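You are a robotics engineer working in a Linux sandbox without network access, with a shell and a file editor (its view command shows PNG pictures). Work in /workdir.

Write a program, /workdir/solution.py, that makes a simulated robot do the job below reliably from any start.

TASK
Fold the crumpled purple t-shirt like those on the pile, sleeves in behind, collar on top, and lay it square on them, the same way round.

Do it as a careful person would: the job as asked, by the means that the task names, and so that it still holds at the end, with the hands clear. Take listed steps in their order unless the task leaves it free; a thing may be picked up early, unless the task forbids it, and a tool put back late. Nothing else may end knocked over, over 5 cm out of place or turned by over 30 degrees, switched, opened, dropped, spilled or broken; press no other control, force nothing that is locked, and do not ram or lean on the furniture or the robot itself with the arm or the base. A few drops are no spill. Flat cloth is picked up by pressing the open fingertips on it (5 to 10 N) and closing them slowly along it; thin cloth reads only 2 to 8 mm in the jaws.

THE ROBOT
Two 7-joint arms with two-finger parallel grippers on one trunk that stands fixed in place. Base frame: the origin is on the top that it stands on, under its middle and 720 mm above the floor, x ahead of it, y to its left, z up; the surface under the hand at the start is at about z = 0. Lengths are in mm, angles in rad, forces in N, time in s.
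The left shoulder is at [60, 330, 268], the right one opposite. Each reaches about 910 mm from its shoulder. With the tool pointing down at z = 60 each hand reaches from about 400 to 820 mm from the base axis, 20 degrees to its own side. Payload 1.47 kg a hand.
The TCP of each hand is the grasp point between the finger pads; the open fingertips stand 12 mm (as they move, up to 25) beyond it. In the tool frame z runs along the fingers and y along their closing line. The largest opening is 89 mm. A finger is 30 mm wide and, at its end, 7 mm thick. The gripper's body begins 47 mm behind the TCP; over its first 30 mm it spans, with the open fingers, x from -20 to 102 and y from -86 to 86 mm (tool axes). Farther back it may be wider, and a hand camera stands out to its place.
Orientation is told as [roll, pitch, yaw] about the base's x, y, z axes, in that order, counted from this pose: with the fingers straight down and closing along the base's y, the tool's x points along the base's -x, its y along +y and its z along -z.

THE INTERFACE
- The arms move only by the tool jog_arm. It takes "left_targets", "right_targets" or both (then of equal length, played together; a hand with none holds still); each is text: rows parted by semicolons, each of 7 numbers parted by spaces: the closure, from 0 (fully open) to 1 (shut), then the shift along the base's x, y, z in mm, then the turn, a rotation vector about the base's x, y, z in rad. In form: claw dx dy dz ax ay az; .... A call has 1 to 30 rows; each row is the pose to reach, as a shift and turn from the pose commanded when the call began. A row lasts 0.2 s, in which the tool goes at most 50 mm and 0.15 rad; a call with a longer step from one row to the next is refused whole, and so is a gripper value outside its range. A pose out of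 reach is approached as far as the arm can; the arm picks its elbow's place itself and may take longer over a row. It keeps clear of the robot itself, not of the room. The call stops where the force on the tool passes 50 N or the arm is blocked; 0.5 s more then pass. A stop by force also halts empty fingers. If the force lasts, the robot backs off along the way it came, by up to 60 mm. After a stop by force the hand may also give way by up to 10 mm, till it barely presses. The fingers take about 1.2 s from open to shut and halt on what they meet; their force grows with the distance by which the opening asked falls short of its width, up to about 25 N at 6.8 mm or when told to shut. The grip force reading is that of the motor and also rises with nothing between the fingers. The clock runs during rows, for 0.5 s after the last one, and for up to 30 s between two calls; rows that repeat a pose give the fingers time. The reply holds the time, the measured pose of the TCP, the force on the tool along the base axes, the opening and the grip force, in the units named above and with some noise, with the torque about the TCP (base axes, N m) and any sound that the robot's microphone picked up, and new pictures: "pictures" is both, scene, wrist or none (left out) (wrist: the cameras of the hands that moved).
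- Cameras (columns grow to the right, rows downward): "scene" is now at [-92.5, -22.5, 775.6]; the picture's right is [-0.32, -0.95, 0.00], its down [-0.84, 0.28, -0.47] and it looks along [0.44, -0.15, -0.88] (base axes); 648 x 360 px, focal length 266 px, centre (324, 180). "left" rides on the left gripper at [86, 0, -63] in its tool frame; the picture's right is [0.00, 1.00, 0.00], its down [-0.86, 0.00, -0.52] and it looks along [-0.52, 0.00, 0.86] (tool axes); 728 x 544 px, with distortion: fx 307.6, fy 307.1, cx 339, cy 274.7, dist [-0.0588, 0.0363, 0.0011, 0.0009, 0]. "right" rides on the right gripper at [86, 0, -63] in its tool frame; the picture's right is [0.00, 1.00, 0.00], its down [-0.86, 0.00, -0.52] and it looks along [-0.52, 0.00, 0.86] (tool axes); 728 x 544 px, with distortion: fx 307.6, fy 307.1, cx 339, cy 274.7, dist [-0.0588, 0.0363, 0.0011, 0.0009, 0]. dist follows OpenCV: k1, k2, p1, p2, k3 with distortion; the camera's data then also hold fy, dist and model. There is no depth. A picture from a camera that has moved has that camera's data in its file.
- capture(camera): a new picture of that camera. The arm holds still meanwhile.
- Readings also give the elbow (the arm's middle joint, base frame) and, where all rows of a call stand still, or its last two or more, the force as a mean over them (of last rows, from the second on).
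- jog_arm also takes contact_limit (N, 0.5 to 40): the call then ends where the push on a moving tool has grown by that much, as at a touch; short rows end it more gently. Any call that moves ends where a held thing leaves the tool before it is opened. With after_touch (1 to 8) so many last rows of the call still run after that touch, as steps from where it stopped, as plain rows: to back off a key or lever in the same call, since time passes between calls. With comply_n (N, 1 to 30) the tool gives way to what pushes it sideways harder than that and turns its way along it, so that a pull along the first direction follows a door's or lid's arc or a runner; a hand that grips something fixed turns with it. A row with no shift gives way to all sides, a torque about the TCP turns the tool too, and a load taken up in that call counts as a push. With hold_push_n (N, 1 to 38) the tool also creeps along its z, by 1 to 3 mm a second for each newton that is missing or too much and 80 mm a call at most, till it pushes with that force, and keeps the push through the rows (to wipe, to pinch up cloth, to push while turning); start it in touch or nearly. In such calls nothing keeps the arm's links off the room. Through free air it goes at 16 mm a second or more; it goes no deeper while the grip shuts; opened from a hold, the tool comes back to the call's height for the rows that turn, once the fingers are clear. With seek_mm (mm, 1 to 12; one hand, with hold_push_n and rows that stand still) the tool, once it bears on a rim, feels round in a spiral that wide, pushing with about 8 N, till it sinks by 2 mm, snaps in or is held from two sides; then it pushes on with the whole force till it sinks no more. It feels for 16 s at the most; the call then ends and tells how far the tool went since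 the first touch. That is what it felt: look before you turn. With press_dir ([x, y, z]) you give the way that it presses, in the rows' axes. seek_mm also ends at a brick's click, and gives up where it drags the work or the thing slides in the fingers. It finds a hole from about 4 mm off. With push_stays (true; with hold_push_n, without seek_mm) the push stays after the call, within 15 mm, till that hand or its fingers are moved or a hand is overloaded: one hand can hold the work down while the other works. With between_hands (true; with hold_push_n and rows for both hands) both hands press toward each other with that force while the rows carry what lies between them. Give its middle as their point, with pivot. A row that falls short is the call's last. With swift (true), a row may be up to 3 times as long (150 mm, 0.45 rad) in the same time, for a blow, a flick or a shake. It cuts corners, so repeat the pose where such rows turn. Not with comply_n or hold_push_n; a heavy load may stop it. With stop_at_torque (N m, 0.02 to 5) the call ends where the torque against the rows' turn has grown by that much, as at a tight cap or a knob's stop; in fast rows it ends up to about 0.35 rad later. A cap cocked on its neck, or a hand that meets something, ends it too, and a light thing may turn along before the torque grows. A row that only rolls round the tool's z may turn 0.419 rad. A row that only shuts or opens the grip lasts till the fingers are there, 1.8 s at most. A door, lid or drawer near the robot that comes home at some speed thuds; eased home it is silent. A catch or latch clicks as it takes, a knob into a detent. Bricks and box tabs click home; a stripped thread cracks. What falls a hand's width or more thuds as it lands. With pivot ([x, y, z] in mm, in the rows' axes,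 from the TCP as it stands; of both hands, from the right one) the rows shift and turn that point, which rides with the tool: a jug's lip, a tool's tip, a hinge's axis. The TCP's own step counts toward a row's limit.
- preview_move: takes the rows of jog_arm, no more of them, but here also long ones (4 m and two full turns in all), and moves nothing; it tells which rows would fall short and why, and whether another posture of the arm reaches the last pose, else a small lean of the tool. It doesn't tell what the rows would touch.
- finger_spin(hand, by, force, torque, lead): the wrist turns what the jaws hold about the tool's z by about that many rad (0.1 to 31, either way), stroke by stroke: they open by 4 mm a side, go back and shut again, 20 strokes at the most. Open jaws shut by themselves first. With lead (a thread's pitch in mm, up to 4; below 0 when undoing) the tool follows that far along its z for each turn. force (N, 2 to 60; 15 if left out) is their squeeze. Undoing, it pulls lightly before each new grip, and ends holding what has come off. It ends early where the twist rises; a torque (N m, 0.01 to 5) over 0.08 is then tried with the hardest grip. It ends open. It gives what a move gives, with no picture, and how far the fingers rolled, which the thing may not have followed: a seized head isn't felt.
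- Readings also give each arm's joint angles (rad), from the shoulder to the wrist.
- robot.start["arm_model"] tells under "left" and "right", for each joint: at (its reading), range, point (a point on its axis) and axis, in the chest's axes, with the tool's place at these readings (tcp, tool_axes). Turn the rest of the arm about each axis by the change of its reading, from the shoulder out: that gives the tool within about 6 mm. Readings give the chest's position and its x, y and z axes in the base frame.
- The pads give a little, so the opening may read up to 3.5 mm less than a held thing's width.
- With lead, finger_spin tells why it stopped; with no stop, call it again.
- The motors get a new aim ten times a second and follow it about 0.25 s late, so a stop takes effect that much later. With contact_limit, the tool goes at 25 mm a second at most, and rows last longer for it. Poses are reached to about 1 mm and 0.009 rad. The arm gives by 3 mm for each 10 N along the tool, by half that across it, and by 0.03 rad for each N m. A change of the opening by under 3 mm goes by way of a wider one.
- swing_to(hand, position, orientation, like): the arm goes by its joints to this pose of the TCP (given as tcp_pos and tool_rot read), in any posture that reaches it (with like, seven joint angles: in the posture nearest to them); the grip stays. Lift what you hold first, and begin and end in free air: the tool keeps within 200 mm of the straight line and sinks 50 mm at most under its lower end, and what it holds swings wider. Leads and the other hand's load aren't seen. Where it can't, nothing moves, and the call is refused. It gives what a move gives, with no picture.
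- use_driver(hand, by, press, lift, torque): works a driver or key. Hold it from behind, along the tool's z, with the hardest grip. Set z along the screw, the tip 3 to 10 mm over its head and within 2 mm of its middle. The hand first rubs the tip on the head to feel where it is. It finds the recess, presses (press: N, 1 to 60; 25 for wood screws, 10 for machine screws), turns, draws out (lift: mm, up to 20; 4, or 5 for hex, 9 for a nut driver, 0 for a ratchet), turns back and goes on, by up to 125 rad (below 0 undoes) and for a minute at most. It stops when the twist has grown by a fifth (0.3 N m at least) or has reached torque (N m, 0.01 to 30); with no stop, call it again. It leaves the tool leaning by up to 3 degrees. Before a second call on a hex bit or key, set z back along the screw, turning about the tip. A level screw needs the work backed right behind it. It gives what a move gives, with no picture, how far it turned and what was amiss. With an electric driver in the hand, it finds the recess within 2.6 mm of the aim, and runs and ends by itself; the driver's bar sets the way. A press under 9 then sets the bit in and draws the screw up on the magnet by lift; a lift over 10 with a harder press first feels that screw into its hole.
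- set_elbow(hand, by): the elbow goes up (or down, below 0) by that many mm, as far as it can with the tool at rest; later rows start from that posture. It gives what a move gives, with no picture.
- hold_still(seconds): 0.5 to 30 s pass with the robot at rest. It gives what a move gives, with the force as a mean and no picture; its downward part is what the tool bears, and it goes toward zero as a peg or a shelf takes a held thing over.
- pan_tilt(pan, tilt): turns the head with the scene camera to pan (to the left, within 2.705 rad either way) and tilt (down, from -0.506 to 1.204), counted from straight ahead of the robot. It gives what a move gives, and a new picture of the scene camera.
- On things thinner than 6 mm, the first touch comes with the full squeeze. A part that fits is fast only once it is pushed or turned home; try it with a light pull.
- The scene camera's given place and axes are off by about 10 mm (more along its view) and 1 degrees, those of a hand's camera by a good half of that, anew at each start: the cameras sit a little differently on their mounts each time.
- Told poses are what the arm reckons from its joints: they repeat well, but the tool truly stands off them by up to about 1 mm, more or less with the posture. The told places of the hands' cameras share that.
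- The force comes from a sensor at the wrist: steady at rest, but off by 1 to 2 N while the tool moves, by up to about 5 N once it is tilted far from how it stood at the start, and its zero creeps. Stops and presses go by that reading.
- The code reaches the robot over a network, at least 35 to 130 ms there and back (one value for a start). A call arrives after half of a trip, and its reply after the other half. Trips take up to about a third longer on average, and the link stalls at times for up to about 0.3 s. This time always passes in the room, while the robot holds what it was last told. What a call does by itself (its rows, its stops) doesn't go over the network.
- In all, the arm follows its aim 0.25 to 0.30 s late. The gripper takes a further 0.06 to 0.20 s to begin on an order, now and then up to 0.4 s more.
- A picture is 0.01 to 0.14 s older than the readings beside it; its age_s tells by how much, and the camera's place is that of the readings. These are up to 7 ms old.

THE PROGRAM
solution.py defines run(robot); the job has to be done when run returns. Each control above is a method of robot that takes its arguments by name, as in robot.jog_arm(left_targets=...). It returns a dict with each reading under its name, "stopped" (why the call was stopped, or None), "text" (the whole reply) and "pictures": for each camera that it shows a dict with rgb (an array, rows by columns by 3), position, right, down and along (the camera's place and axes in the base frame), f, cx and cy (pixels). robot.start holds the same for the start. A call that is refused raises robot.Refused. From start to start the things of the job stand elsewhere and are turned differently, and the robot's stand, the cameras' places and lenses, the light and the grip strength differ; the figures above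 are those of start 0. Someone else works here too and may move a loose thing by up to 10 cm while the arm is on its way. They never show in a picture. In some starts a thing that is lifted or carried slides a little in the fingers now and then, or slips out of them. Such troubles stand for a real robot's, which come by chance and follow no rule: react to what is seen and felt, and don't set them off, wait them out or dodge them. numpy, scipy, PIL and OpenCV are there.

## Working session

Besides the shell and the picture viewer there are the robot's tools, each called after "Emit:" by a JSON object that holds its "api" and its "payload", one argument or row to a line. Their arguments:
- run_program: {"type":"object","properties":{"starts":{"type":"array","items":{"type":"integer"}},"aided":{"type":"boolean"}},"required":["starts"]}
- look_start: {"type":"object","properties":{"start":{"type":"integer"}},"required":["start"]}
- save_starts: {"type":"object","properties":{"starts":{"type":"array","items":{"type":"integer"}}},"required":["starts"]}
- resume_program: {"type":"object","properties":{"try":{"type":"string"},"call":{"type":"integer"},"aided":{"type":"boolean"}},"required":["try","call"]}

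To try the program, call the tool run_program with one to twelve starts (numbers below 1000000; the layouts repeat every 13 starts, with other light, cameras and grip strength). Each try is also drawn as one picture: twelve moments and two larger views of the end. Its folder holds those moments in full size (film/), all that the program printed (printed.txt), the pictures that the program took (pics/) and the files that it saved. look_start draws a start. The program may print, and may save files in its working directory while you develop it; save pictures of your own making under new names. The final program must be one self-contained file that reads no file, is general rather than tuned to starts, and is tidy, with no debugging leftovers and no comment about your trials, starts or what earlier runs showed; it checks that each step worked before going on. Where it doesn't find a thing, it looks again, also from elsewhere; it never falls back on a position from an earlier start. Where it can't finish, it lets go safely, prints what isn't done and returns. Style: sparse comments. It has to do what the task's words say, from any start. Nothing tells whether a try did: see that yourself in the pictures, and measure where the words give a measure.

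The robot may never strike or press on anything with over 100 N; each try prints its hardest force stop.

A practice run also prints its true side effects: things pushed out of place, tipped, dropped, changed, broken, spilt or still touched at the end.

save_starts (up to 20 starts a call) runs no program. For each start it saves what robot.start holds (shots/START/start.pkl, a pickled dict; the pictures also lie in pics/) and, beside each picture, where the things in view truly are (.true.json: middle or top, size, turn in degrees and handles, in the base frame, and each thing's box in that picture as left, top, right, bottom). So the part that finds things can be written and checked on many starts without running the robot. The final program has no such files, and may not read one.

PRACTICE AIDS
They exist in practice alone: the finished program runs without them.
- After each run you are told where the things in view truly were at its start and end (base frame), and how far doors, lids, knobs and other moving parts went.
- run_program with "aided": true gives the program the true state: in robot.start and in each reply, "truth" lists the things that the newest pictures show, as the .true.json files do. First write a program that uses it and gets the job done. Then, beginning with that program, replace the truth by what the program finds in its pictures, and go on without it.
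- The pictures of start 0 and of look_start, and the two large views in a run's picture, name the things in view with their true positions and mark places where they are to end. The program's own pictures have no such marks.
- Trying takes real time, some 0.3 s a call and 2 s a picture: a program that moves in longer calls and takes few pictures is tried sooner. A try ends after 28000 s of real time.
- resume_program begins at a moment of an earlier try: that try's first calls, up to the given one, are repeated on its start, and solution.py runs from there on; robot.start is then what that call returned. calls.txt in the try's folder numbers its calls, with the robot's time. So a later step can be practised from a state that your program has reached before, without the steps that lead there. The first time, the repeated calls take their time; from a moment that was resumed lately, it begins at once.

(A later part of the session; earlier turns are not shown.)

```bash
cd /workdir && ls && wc -l src/*.py && cat build.sh && cat src/a_arm.py
```

```text
big.py
build.sh
dev
dry5.py
dry7.py
dry8.py
dry9.py
ex
ex.sh
ext.py
fake.py
fin.py
fin2.py
gaps.py
half.py
half2.py
hmap.py
lg.sh
mke5.sh
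mkset.py
mkset2.py
mont.py
pics
pinches.py
pre.py
pre0.pkl
pre1.pkl
pulls.py
rec3.py
rec4.py
ridge.py
rounds.py
runs
set.pkl
shk.py
shots
shoul.py
sides.py
sides2.py
solution.py
spans.py
src
src_015
src_016
src_019
src_020
src_021
src_026
start0
sub.py
summ.sh
t1.py
t2.py
t3.py
t4.py
t5.py
tcal.py
tcal2.py
tcal3.py
tools.py
trec.py
trec2.py
trecov.py
troom.py
troom2.py
tsee.py
tv.py
v
waist.py
wall.sh
world.py
  295 src/a_arm.py
  376 src/b_see.py
  211 src/c_plan.py
  521 src/d_job.py
   33 src/p1.py
   72 src/z_dbg.py
 1508 total
cat src/a_arm.py src/b_see.py src/c_plan.py src/d_job.py ${1-src/z_dbg.py} > solution.py; python -m pyflakes solution.py 2>/dev/null; python -c "import ast;ast.parse(open(\"solution.py\").read())"
"""Spreads a crumpled t-shirt, folds it in half, then folds its sides under while laying it on the pile."""
import itertools

import cv2
import numpy as np
from scipy.optimize import least_squares
from scipy.spatial.transform import Rotation
from scipy.stats import theilslopes

HANDS = ('left', 'right')
LEFT, RIGHT = 0, 1
BOTH = (LEFT, RIGHT)
SIDES = np.array([1.0, -1.0])
SHOULDERS = np.array([[60.0, 330, 268], [60, -330, 268]])
TIP, WRIST, WRIST_OFFSET, UPPER_ARM, FOREARM = 25, 272, 76, 297.7, 351.2
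RADII = np.array([65, 65, 60, 70, 55, 55, 60, 50, 48, 40, 40, 32, 25])

# A hand's state: fingertip x, y, z, the bearing of its camera, and the lean (x, y) of its fingers.
ASIDE = np.array([[340, y, 330, 0, 0, 0] for y in (430, -430)], float)


class Failed(Exception):
    pass


def dot(a, b):
    return np.einsum('...i,...i', a, b)


def norm(a):
    return np.sqrt(dot(a, a))


def unit(a):
    return a / np.maximum(norm(a), 1e-9)[..., None]


def perp(a):
    return a[..., ::-1] * [-1, 1]


def heading(angle):
    return np.stack([np.cos(angle), np.sin(angle)], -1)


def bearing(a):
    return np.arctan2(a[..., 1], a[..., 0])


def wrap(angle):
    return (angle + np.pi) % (2 * np.pi) - np.pi


def join(*parts):
    """Stacks arrays side by side along their last axis, broadcasting the others."""
    parts = [np.atleast_1d(p) for p in parts]
    shape = np.broadcast_shapes(*(p.shape[:-1] for p in parts))
    return np.concatenate([np.broadcast_to(p, shape + p.shape[-1:]) for p in parts], -1, dtype=float)


def column(a):
    return np.asarray(a)[..., None]


def excess(value, easy, limit):
    """0 up to easy, 1 at the limit."""
    return np.maximum((value - easy) / (limit - easy), 0) ** 2


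def turn_about(axis, a, b):
    return np.arctan2(dot(np.cross(a, b), axis), dot(a, b))


class Arm:
    """Elbow-up postures of one arm for an array of states; the fingers lean further where the reach needs it."""

    def __init__(self, hand, state):
        tip, lean = state[..., :3], state[..., 4:]
        shoulder = SHOULDERS[hand]
        out = unit((tip - shoulder)[..., :2])
        for i in range(7):
            angle = column(norm(lean))
            z = join(lean * np.sinc(angle / np.pi), -np.cos(angle))
            wrist = tip - shoulder - WRIST * z
            u = join(-z[..., 2:] * out, column(dot(z[..., :2], out)))
            radius = dot(wrist[..., :2], out)
            if i < 6:
                more = np.maximum(norm(wrist - WRIST_OFFSET * u) - 585, 0) - np.maximum(220 - radius, 0)
                lean = lean + out * column(np.clip(more / 260, -0.3, 0.3))
        for _ in range(3):
            joint = wrist - WRIST_OFFSET * u
            reach, radial = norm(joint), unit(joint[..., :2])
            pitch = np.arctan2(norm(joint[..., :2]), joint[..., 2])
            upper, fore = (np.arccos(np.clip((a * a + reach ** 2 - b * b) / (2 * a * reach), -1, 1))
                           for a, b in ((UPPER_ARM, FOREARM), (FOREARM, UPPER_ARM)))
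            upper, fore = pitch - upper, pitch + fore + 0.2225
            f = join(radial * column(np.sin(fore)), column(np.cos(fore)))
            u = unit(f - z * column(dot(f, z)))
        x = join(heading(state[..., 3]), 0)
        x = x - column(dot(x, z) / (1 - z[..., 2])) * (z - [0, 0, 1])
        y = np.cross(z, x)
        twist = turn_about(f, join(perp(radial), 0), np.cross(f, z))
        bend, roll = np.arccos(np.clip(dot(f, z), -1, 1)), turn_about(z, u, x)
        sign = -SIDES[hand]
        self.joints = np.stack([sign * bearing(radial), upper - 0.1773, 0 * bend, fore - upper + 0.1773,
                                sign * twist, bend, sign * roll], -1)
        self.tcp, self.axes, self.extra_lean = tip - TIP * z, np.stack([x, y, z], -1), lean - state[..., 4:]
        elbow = UPPER_ARM * join(radial * column(np.sin(upper)), column(np.cos(upper)))
        self.balls = shoulder + np.stack(
            [0 * z - [0, 0, 150], 0 * z, elbow / 2, elbow, joint - 235 * f, joint - 120 * f, joint, wrist + 30 * z,
             wrist + 110 * z, wrist + 165 * z + 35 * y, wrist + 165 * z - 35 * y, wrist + 175 * z + 75 * x,
             wrist + 240 * z], -2)
        pole = (norm(self.balls[..., 3:, :2]) - RADII[3:]).min(-1) - 55
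        self.strain = (excess(reach, 590, 635) + excess(radius, 215, 175) + excess(np.abs(roll), 2.4, 2.9)
                       + excess(bend, 0.55, 0.2) + excess(np.abs(twist), 1.2, 2.2) + 2 * excess(pole, 45, 5)
                       + excess(norm(self.extra_lean), 0, 2.0) + excess(norm((tip - shoulder)[..., :2]), 200, 155)
                       + excess(self.joints[..., 0], 1.2, 1.55))


def clash(left, right):
    gaps = [(norm(right.balls - left.balls[..., i:i + 1, :]) - RADII).min(-1) - r for i, r in enumerate(RADII)]
    return excess(np.min(gaps, 0), 55, 8)


def axis_of(left, right):
    """Bearing from the right hand to the left, on the branch where the arms don't cross."""
    return wrap(bearing(left - right) - np.pi / 2) + np.pi / 2


def two(left, right, z, cameras):
    """States of both hands; cameras are counted from the line between them, and each leans away from the other arm."""
    axis, span, tips, states = axis_of(left, right), norm(left - right), (left, right), []
    inward = sum(np.cos(c) * side < -0.5 for c, side in zip(cameras, SIDES))
    apart = column(np.clip((240 + 40 * inward - span) / 450, 0, 0.3)) * heading(axis)
    for h, side in enumerate(SIDES):
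        arm, own = (tips[i] - SHOULDERS[1 - h, :2] for i in (1 - h, h))
        aside = side * perp(unit(arm))
        dodge = (np.clip((190 - dot(own, aside)) / 400, 0, 0.3) * np.clip((norm(arm) - dot(own, unit(arm))) / 100, 0, 1)
                 * np.clip((z - 60) / 100, 0, 1))
        states.append(join(tips[h], column(z), column(axis + cameras[h]), -side * apart - column(dodge) * aside))
    return np.stack(states, -2)


def one(hand, at, z, camera, lean=(0, 0)):
    """States with one hand at work and the other aside."""
    state = join(at, column(z), column(camera), lean)
    return np.stack([state if h == hand else np.broadcast_to(ASIDE[h], state.shape) for h in BOTH], -2)


def blend(a, b, t, hands):
    """States on the way from a to b; two hands turn together about their middle."""
    state = a + (b - a) * np.reshape(t, (-1,) + (1,) * max(a.ndim, b.ndim))
    if len(hands) == 2:
        ends = [(k[..., LEFT, :2], k[..., RIGHT, :2]) for k in np.broadcast_arrays(a, b)]
        axis, span = (np.multiply.outer(t, q - p) + p
                      for p, q in ([axis_of(*e) for e in ends], [norm(e[0] - e[1]) for e in ends]))
        half = column(span / 2) * heading(axis)
        state[..., :2] = state[..., :2].mean(-2, keepdims=True) + half[..., None, :] * SIDES[:, None]
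    return state


def effort(hands, keys, relief=None, pinch=True):
    """How hard it is to pass through these states; above about 1 a limit is near."""
    keys = np.broadcast_arrays(*keys)
    path = [keys[0][None]]
    for a, b in zip(keys, keys[1:]):
        path.append(blend(a, b, np.linspace(0, 1, 4 if np.abs(a - b).max() > 330 else 2)[1:], hands))
    path = np.concatenate(path)
    arms = [Arm(h, path[..., h, :] if h in hands else path[..., h, :].reshape(-1, 6)[0]) for h in BOTH]
    cost = clash(*arms)
    if len(hands) == 2:
        cost += excess(np.abs(axis_of(path[..., LEFT, :2], path[..., RIGHT, :2]) - np.pi / 2), 1.3, 1.9)
    for h in hands:
        arm, state = arms[h], path[..., h, :]
        cost += arm.strain + (state[..., 2] < 75) * excess(norm(arm.extra_lean), 0.1, 0.75)
        cost[1:] += 9 * (np.abs(np.diff(arm.joints[..., 6], axis=0)) > np.pi)
        if relief:
            body = arm.balls[..., 9:12, :]
            cost += excess((body[..., 2] - RADII[9:12] - relief(body)).min(-1), 18, -2)
            cost += excess(state[..., 2] - relief(state), -10, -35)
        if pinch:
            cost[0] += excess(np.abs(arm.axes[0, ..., 2, 1]), 0.03, 0.3)
    return cost.max(0) + 0.3 * cost.mean(0)


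def swing_path(hand, a, b, n):
    """States from a to b, round the arm's own base."""
    def polar(s):
        d = s[:2] - SHOULDERS[hand, :2]
        return np.array([norm(d), bearing(d), s[2], wrap(s[3] - bearing(d)), s[4], s[5]])
    p = np.linspace(polar(a), polar(b), n + 1)
    return join(SHOULDERS[hand, :2] + p[:, :1] * heading(p[:, 1]), p[:, 2:3], p[:, 3:4] + p[:, 1:2], p[:, 4:])


class Body:
    """Moves the arms and keeps their newest readings."""
    DOWN = np.diag([-1.0, 1, -1])

    def __init__(self, robot):
        self.robot, self.now = robot, robot.start
        self.claws = [float(np.clip(1 - self.read(h, 'finger_gap') / 89, 0, 1)) for h in BOTH]

    def read(self, hand, name):
        return np.asarray(self.now[f'{HANDS[hand]}_{name}'], float)

    def call(self, name, **arguments):
        try:
            reply = getattr(self.robot, name)(**arguments)
        except self.robot.Refused as refusal:
            raise Failed(f'{name} was refused: {refusal}')
        if 'left_tcp_pos' in reply:
            self.now = reply
        return reply

    def axes(self, hand):
        return Rotation.from_euler('xyz', self.read(hand, 'tool_rot')).as_matrix() @ self.DOWN

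    def state(self):
        rows = []
        for h in BOTH:
            x, _, z = self.axes(h).T
            level = x + x[2] / (1 - z[2]) * (z - [0, 0, 1])
            rows.append([*(self.read(h, 'tcp_pos') + TIP * z), bearing(level),
                         *(unit(z[:2]) * np.arccos(np.clip(-z[2], -1, 1)))])
        return np.array(rows)

    def swing(self, hand, state):
        arm = Arm(hand, state)
        orientation = Rotation.from_matrix(arm.axes @ self.DOWN).as_euler('xyz')
        try:
            reply = self.call('swing_to', hand=HANDS[hand], position=arm.tcp.tolist(),
                              orientation=orientation.tolist(), like=np.clip(arm.joints, -3, 3).tolist())
        except Failed:
            reply = self.glide((hand,), [np.array([state, state])], step=45)
        if reply['stopped']:
            raise Failed(f'a swing was stopped: {reply["stopped"]}')

    def travel(self, goal, detour=True):
        """Takes the empty hands to the goal through free air, one after the other."""
        now = self.state()
        left, right = (Arm(h, swing_path(h, now[h], goal[h], 10)[1:]) for h in BOTH)
        risks = [max(clash(left, Arm(RIGHT, r[RIGHT])).max(), clash(Arm(LEFT, l[LEFT]), right).max())
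                 for l, r in ((goal, now), (now, goal))]
        if min(risks) > 0.6 and detour:
            self.travel(ASIDE, False)
            return self.travel(goal, False)
        for h in BOTH if risks[0] <= risks[1] else BOTH[::-1]:
            way = norm(goal[h, :3] - now[h, :3]) + 270 * norm(goal[h, 4:] - now[h, 4:])
            if way > 8 or abs(wrap(goal[h, 3] - now[h, 3])) > 0.05:
                for state in swing_path(h, now[h], goal[h], int(way / 330) + 1)[1:]:
                    self.swing(h, state)

    def jog(self, hands, rows, **options):
        """Plays rows of (closure, tcp, axes) for each hand."""
        base = {h: (self.read(h, 'tcp_pos'), self.axes(h)) for h in hands}
        for first in range(0, len(rows[hands[0]]), 30):
            targets = {}
            for h in hands:
                part, (p0, r0) = rows[h][first:first + 30], base[h]
                targets[f'{HANDS[h]}_targets'] = ';'.join(
                    ' '.join(f'{v:.4f}' for v in (c, *(p - p0), *Rotation.from_matrix(r @ r0.T).as_rotvec()))
                    for c, p, r in part)
                self.claws[h], base[h] = part[-1][0], part[-1][1:]
            reply = self.call('jog_arm', **targets, **options)
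            if reply['stopped']:
                raise Failed(f'a move was stopped: {reply["stopped"]}')
            if 'hold_push_n' not in options and any(norm(self.read(h, 'tcp_pos') - base[h][0]) > 20 for h in hands):
                raise Failed('a move fell short')
        return reply

    def glide(self, hands, keys, claw=None, step=32, rest=0, **options):
        """Moves the hands together through the given states."""
        last, rows = self.state(), {h: [] for h in hands}
        last[:, 3] = keys[0][:, 3] + wrap(last[:, 3] - keys[0][:, 3])
        for key in keys:
            t = np.linspace(0, 1, 41)
            arms = [Arm(h, blend(last, key, t, hands)[:, h]) for h in hands]
            pace = np.max([np.maximum(norm(np.diff(a.tcp, axis=0)) / step,
                                      norm(np.diff(a.axes, axis=0).reshape(-1, 9)) / 0.16) for a in arms], 0)
            done = np.r_[0, np.cumsum(pace + 1e-6)]
            t = np.interp(np.linspace(0, done[-1], int(done[-1]) + 2)[1:], done, t)
            for h in hands:
                arm = Arm(h, blend(last, key, t, hands)[:, h])
                rows[h] += [(self.claws[h] if claw is None else claw, p, r) for p, r in zip(arm.tcp, arm.axes)]
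            last = key
        return self.jog(hands, {h: rows[h] + rows[h][-1:] * rest for h in hands}, **options)

    def shake(self, hands, direction):
        shifts = np.outer([55, -55] * 4 + [0] * 5, [*direction, 0])
        return self.jog(hands, {h: [(1, self.read(h, 'tcp_pos') + shift, self.axes(h)) for shift in shifts]
                                for h in hands}, swift=True)

    def grip(self, hands, closures, **options):
        return self.jog(hands, {h: [(c, self.read(h, 'tcp_pos'), self.axes(h)) for c in closures] for h in hands},
                        **options)
```

```bash
cd /workdir && cat src/c_plan.py
```

```text
SHOULDER_PINCHES, HEM_PINCHES = ((130, -58), (100, -46), (128, -80)), ((150, -448), (135, -440), (150, -425))
WAIST_PINCH, SIDE_PINCH, SIDE_TOP = (153, WAIST), 110, -51
WORK_SPOTS, HANGING = np.array([[240, 60], [240, -60]]), np.array([340, 0])
TRAIL = patch((-570, -420, -150, 0), (30, 90, 80, 15))
SPREAD = (np.array([[-1], [1]]) * [228, 189, 150, 140, 70, 0, 90]).reshape(-1, 1), np.tile(
    [-135, -223, -280, -350, -345, -300, -260], 2)[:, None]
FLANKS = np.repeat([-188, -145, 145, 188], 2)[:, None], np.tile([WAIST - 25, WAIST + 15], 4)[:, None]
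FLAT = patch((-LENGTH, -230, -210, -117, -39, 0), (HALF_WIDTH, HALF_WIDTH, 212, 267, 148, 56))
HALVED, SLEEVES = patch((-250, 0), (HALF_WIDTH, HALF_WIDTH)), patch((-205, -120, -50), (212, 262, HALF_WIDTH))
SPREAD_GRIPS = np.array(list(itertools.product((0, 60), (1, -1), (np.pi / 2, -np.pi / 2), (np.pi / 2, -np.pi / 2))))
GRIPS = np.array([(way, *cameras) for way in (1, -1) for cameras in ((0, np.pi), (0, 0), (np.pi, np.pi))])
FLAT_GRIPS = np.array([(heap, *grip) for heap in (0, 90) for grip in GRIPS])
SIDE_GRIPS = np.array(list(itertools.product((1, -1), (1, -1), (0, np.pi), (0, np.pi))))


class Room:
    """Where cloth may lie: on the table, clear of the robot, the pile and whatever else is there."""

    def __init__(self, table, things, pile):
        self.inside, self.clear = depth_in(table), -depth_in(things)
        self.off_pile = -depth_in(hull_mask(box(pile, PILE_HALF)))
        self.firm = (self.inside > 22) & (self.off_pile > 55)

    def relief(self, points):
        return PILE_TOP * (sample(self.off_pile, points) < 25)

    def bare(self, points):
        return (sample(self.inside, points) > 20).all() and (sample(self.off_pile, points) > 25).all()

    def cost(self, firm, loose):
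        """Firm points must lie flat and free; loose ones may droop over an edge or touch something."""
        costs = (excess(sample(self.inside, firm), 10, -35) + excess(sample(self.clear, firm), 30, -3)
                 + excess(sample(self.off_pile, firm), 40, 3),
                 excess(sample(self.inside, loose), 10, -90) + excess(sample(self.clear, loose), 25, -30)
                 + np.clip((35 - sample(self.off_pile, loose)) / 60, 0, 1))
        return sum(c.max(0) + c.mean(0) for c in costs)

    def brink(self, points):
        """Penalises letting go of cloth at the table's edge."""
        return excess(sample(self.inside, points), 35, 15).max(0)

    def drop_risk(self, a, b):
        """Penalises carrying cloth beyond the table's edge, or against the robot's own pole."""
        way = np.linspace(*np.broadcast_arrays(a, b), 5)
        return (excess(sample(self.inside, way), 20, -120) + excess(norm(way), 130, 65)).max(0)


def awkward(a, b):
    """A rough measure of how hard it is to pinch these two points."""
    def cost(*points):
        reach = [norm(p - shoulder[:2]) for p, shoulder in zip(points, SHOULDERS)]
        return (sum(excess(r, 600, 790) + excess(r, 260, 170) for r in reach)
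                + excess(unit(points[LEFT] - points[RIGHT])[..., 1], 0.3, -0.5))
    return np.minimum(cost(a, b), cost(b, a)) + sum(excess(p[..., 0], 160, 60) for p in (a, b))


def search(rng, ground, strain, choices, rough):
    """The least sum of ground(place) and strain(place, *choice), its place and its choice; rough guesses the strain."""
    x = rng.uniform([80, -700, -np.pi], [800, 700, np.pi], (12000, 3))
    place = Pose(x[:, :2], x[:, 2])
    x = np.repeat(x[np.argsort(ground(place) + rough(place))[:400]], 3, 0)
    pick = rng.integers(len(choices), size=len(x))
    for scale in (45, 30, 20, 12, 6, 0):
        place = Pose(x[:, :2], x[:, 2])
        cost = ground(place) + strain(place, *choices[pick].T)
        best = np.repeat(np.argsort(cost)[:25], 14)
        fresh = np.arange(len(best)) % 14 > 0
        x = x[best] + column(fresh) * rng.normal(size=(len(best), 3)) * [scale, scale, scale / 250]
        pick = np.where(fresh & (rng.random(len(x)) < 0.2), rng.integers(len(choices), size=len(x)), pick[best])
    return cost.min(), Pose(x[0, :2], x[0, 2]), choices[pick[0]]


def viewpoint(points, z, height, avoid=None, hands=BOTH):
    """The hand and the states from which its camera sees these points best."""
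    middle = (points.min(0) + points.max(0)) / 2
    camera, slant = (g.ravel() for g in np.meshgrid(np.arange(36) * np.pi / 18, (0, 0.2, 0.4, 0.6)))
    ahead, lean = heading(camera), 0.26 + slant
    back = height * np.tan(slant) + 86 * np.cos(lean) - 88 * np.sin(lean)
    level = z + height - 86 * np.sin(lean) - 88 * np.cos(lean)
    cost = excess(np.abs((points - middle) @ ahead.T).max(0) / height, 0.3, 0.55) + slant
    if avoid is not None:
        cost = cost + 2 * (np.cos(camera - avoid) > -0.3)
    choices = []
    for h in hands:
        state = one(h, middle - column(back) * ahead, level, camera, column(lean) * ahead)
        total = cost + effort((h,), [state], pinch=False) + excess(norm(Arm(h, state[:, h]).extra_lean), 0, 0.15)
        total += norm(middle - SHOULDERS[h, :2]) / 2000
        choices.append((total.min(), h, state[total.argmin()]))
    return min(choices, key=lambda choice: choice[0])[1:]


def either(way, a, b, z, cameras, ease=0):
    """States with the left hand at a and the right at b, or the reverse; ease turns them toward side by side."""
    middle, half = (a + b) / 2, column(way) * (a - b) / 2
    skew = axis_of(half, -half) - np.pi / 2
    half = column(norm(half)) * heading(np.pi / 2 + skew - ease * (skew - np.clip(skew, -0.6, 0.6)))
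    return two(middle + half, middle - half, z, cameras)


def bent(place, s, l, bend):
    """Points of a trail that bows sideways."""
    return place(s - 4 * bend * l / 570 * (1 + l / 570), l)


def trail_keys(hand, end, z, middle, place, camera, bend):
    """One hand lifts the shirt by an end until it hangs free, and lays it down in a line."""
    def key(at, z):
        swung = wrap(bearing(at - SHOULDERS[hand, :2]) - bearing(end - SHOULDERS[hand, :2]))
        return one(hand, at, z, camera + swung)
    return ([key(end, z), key((end + middle) / 2, max(z, 200)), key(middle, 600)]
            + [key(bent(place, 0, l, bend), z) for l, z in ((-570, 600), (-560, 540), (-370, 355), (-185, 185), (0, 18))])


def lay_keys(ends, middle, span, length, relief, place, way, *cameras, heap=0, short=0):
    """Both hands lift the shirt by two spots until that length hangs free, and lay it flat.

    Where room is scarce, some of it heaps up at the lower end (heap) or at the held end (short).
    """
    centre, half = (ends[0] + ends[1]) / 2, (ends[0] - ends[1]) / 2
    middle = middle + unit(HANGING - middle) * min(norm(HANGING - middle), 100)
    top, slack = length + 85, min(span / norm(2 * half), 1)
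    lift = [either(way, at + k * half, at - k * half, z, cameras, ease=ease) for at, k, z, ease in
            ((centre, 1, 0, 0), ((centre + middle) / 2, slack, 0.43 * top, 0.5), (middle, slack, top, 1))]
    across = np.where(place.s[..., 1] < 0, -span / 2, span / 2)
    length = length - heap
    first = relief(place(0, -length))
    last = np.max([relief(place(k * across, l)) for k in (-1, -0.5, 0, 0.5, 1) for l in (-short, -short - 50)], 0)
    lay = ((-length - 15, top), (-length - 15, length + 25 + first), (25 - length, length - 40 + first),
           (-short - last, 18 + last + short), (-short - last, 18 + last))
    return lift + [two(place(across, l), place(-across, l), z, cameras) for l, z in lay]


def turned_over(place, way):
    """Whether lay_keys turns the shirt over, if the first of its ends is at +s with the cloth toward -l."""
    return (way > 0) == (place.s[..., 1] < 0)


def pinch_effort(place, spots, room):
    """The effort of pinching the two spots (s, l) of a shirt laid at each of these places."""
    a, b = (place(*spot)[..., None, :] for spot in spots)
    return np.minimum(effort(BOTH, [either(GRIPS[:, 0], a, b, 0, GRIPS.T[1:])], room.relief).min(-1), 4)


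def mirrored(spot):
    return spot, (-spot[0], spot[1])


def side_keys(shirt, fold, top, target, side, way, *cameras):
    """Both hands lift the halved shirt along one side's crease; laid down to and fro, both sides end underneath."""
    def key(pose, s, z, ease=0):
        return either(way, pose(side * s, top), pose(side * s, fold + 22), z, cameras, ease=ease)
    lay = ((41, 400), (41, 365), (-154, 165), (84, 16))
    return ([key(shirt, *k) for k in ((SIDE_PINCH, 0), (90, 100), (0, PILE_TOP + 400, 1))]
            + [key(target, s, PILE_TOP + height) for s, height in lay])


def push_keys(hand, pile, axis, distance):
    """The open fingers push the pile along one of its own axes."""
    way = column(np.sign(distance)) * (pile.s, pile.l)[axis]
    touch = pile.at - way * (PILE_HALF[axis] + 15)
    return [one(hand, touch + way * column(d), -6, bearing(-way)) for d in (-30, np.abs(distance))]


def push_cost(hand, pile, axis, distance):
    keys = push_keys(hand, pile, axis, distance)
    slant = sum(excess(np.abs(Arm(hand, key[..., hand, :]).axes[..., 2, 1]), 0.03, 0.14) for key in keys)
    return np.where(np.abs(distance) < 1, 0, effort((hand,), keys, pinch=False) + slant + 0.1)


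def stacking_effort(pile):
    target = Pose(pile.at[..., None, :], pile.angle).shifted(0, PILE_HALF[1])
    return effort(BOTH, side_keys(target, WAIST, SIDE_TOP, target, *SIDE_GRIPS.T)[3:], pinch=False)


def out_of_reach(pile):
    return stacking_effort(pile).min(-1)


def in_the_way(pile):
    """How much the pile crowds the place where both hands can lay a shirt out."""
    gaps = [norm(np.maximum(np.abs(pile.local(spot)) - PILE_HALF, 0)) for spot in WORK_SPOTS]
    return np.maximum(165 - np.array(gaps), 0).mean(0) / 27


def plan_pushes(pile, table, things, trouble):
    """The pushes (axis, distance) that lessen the trouble with the pile's place; none if that is small."""
    best = (trouble(pile) - 1.0, [])
    if best[0] < 0:
        return []
    inside, clear = depth_in(table), -depth_in(things)
    steps = np.arange(-450, 451, 15.0)
    shifts = np.array(list(itertools.product(steps, steps)))
    s, l = patch(PILE_HALF[1] * np.array([-1, 1]), PILE_HALF[:1].repeat(2))
    for order in ((0, 1), (1, 0)):
        stops = [pile.shifted(*(shifts * k).T) for k in ((0, 0), np.eye(2)[order[0]], (1, 1))]
        swept = np.concatenate([Pose(a.at + t * (b.at - a.at), pile.angle)(s, l)
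                                for a, b in zip(stops, stops[1:]) for t in (0.35, 0.7, 1)])
        cost = (excess(sample(inside, swept), -15, -40) + excess(sample(clear, swept), 35, 5)).max(0)
        cost += np.abs(shifts).sum(1) / 800
        keep = np.argsort(cost)[:600]
        cost, moves, stops = cost[keep], shifts[keep], [Pose(stop.at[keep], pile.angle) for stop in stops]
        for axis, *legs in zip(order, stops, stops[1:]):
            for start, sign in zip(legs, (1, -1)):
                cost += np.min([push_cost(h, start, axis, sign * moves[:, axis]) for h in BOTH], 0)
        cost += trouble(stops[-1])
        if cost.min() < best[0]:
            best = (cost.min(), [(axis, moves[cost.argmin(), axis]) for axis in order if moves[cost.argmin(), axis]])
    print('dock', best)
    return best[1]
```

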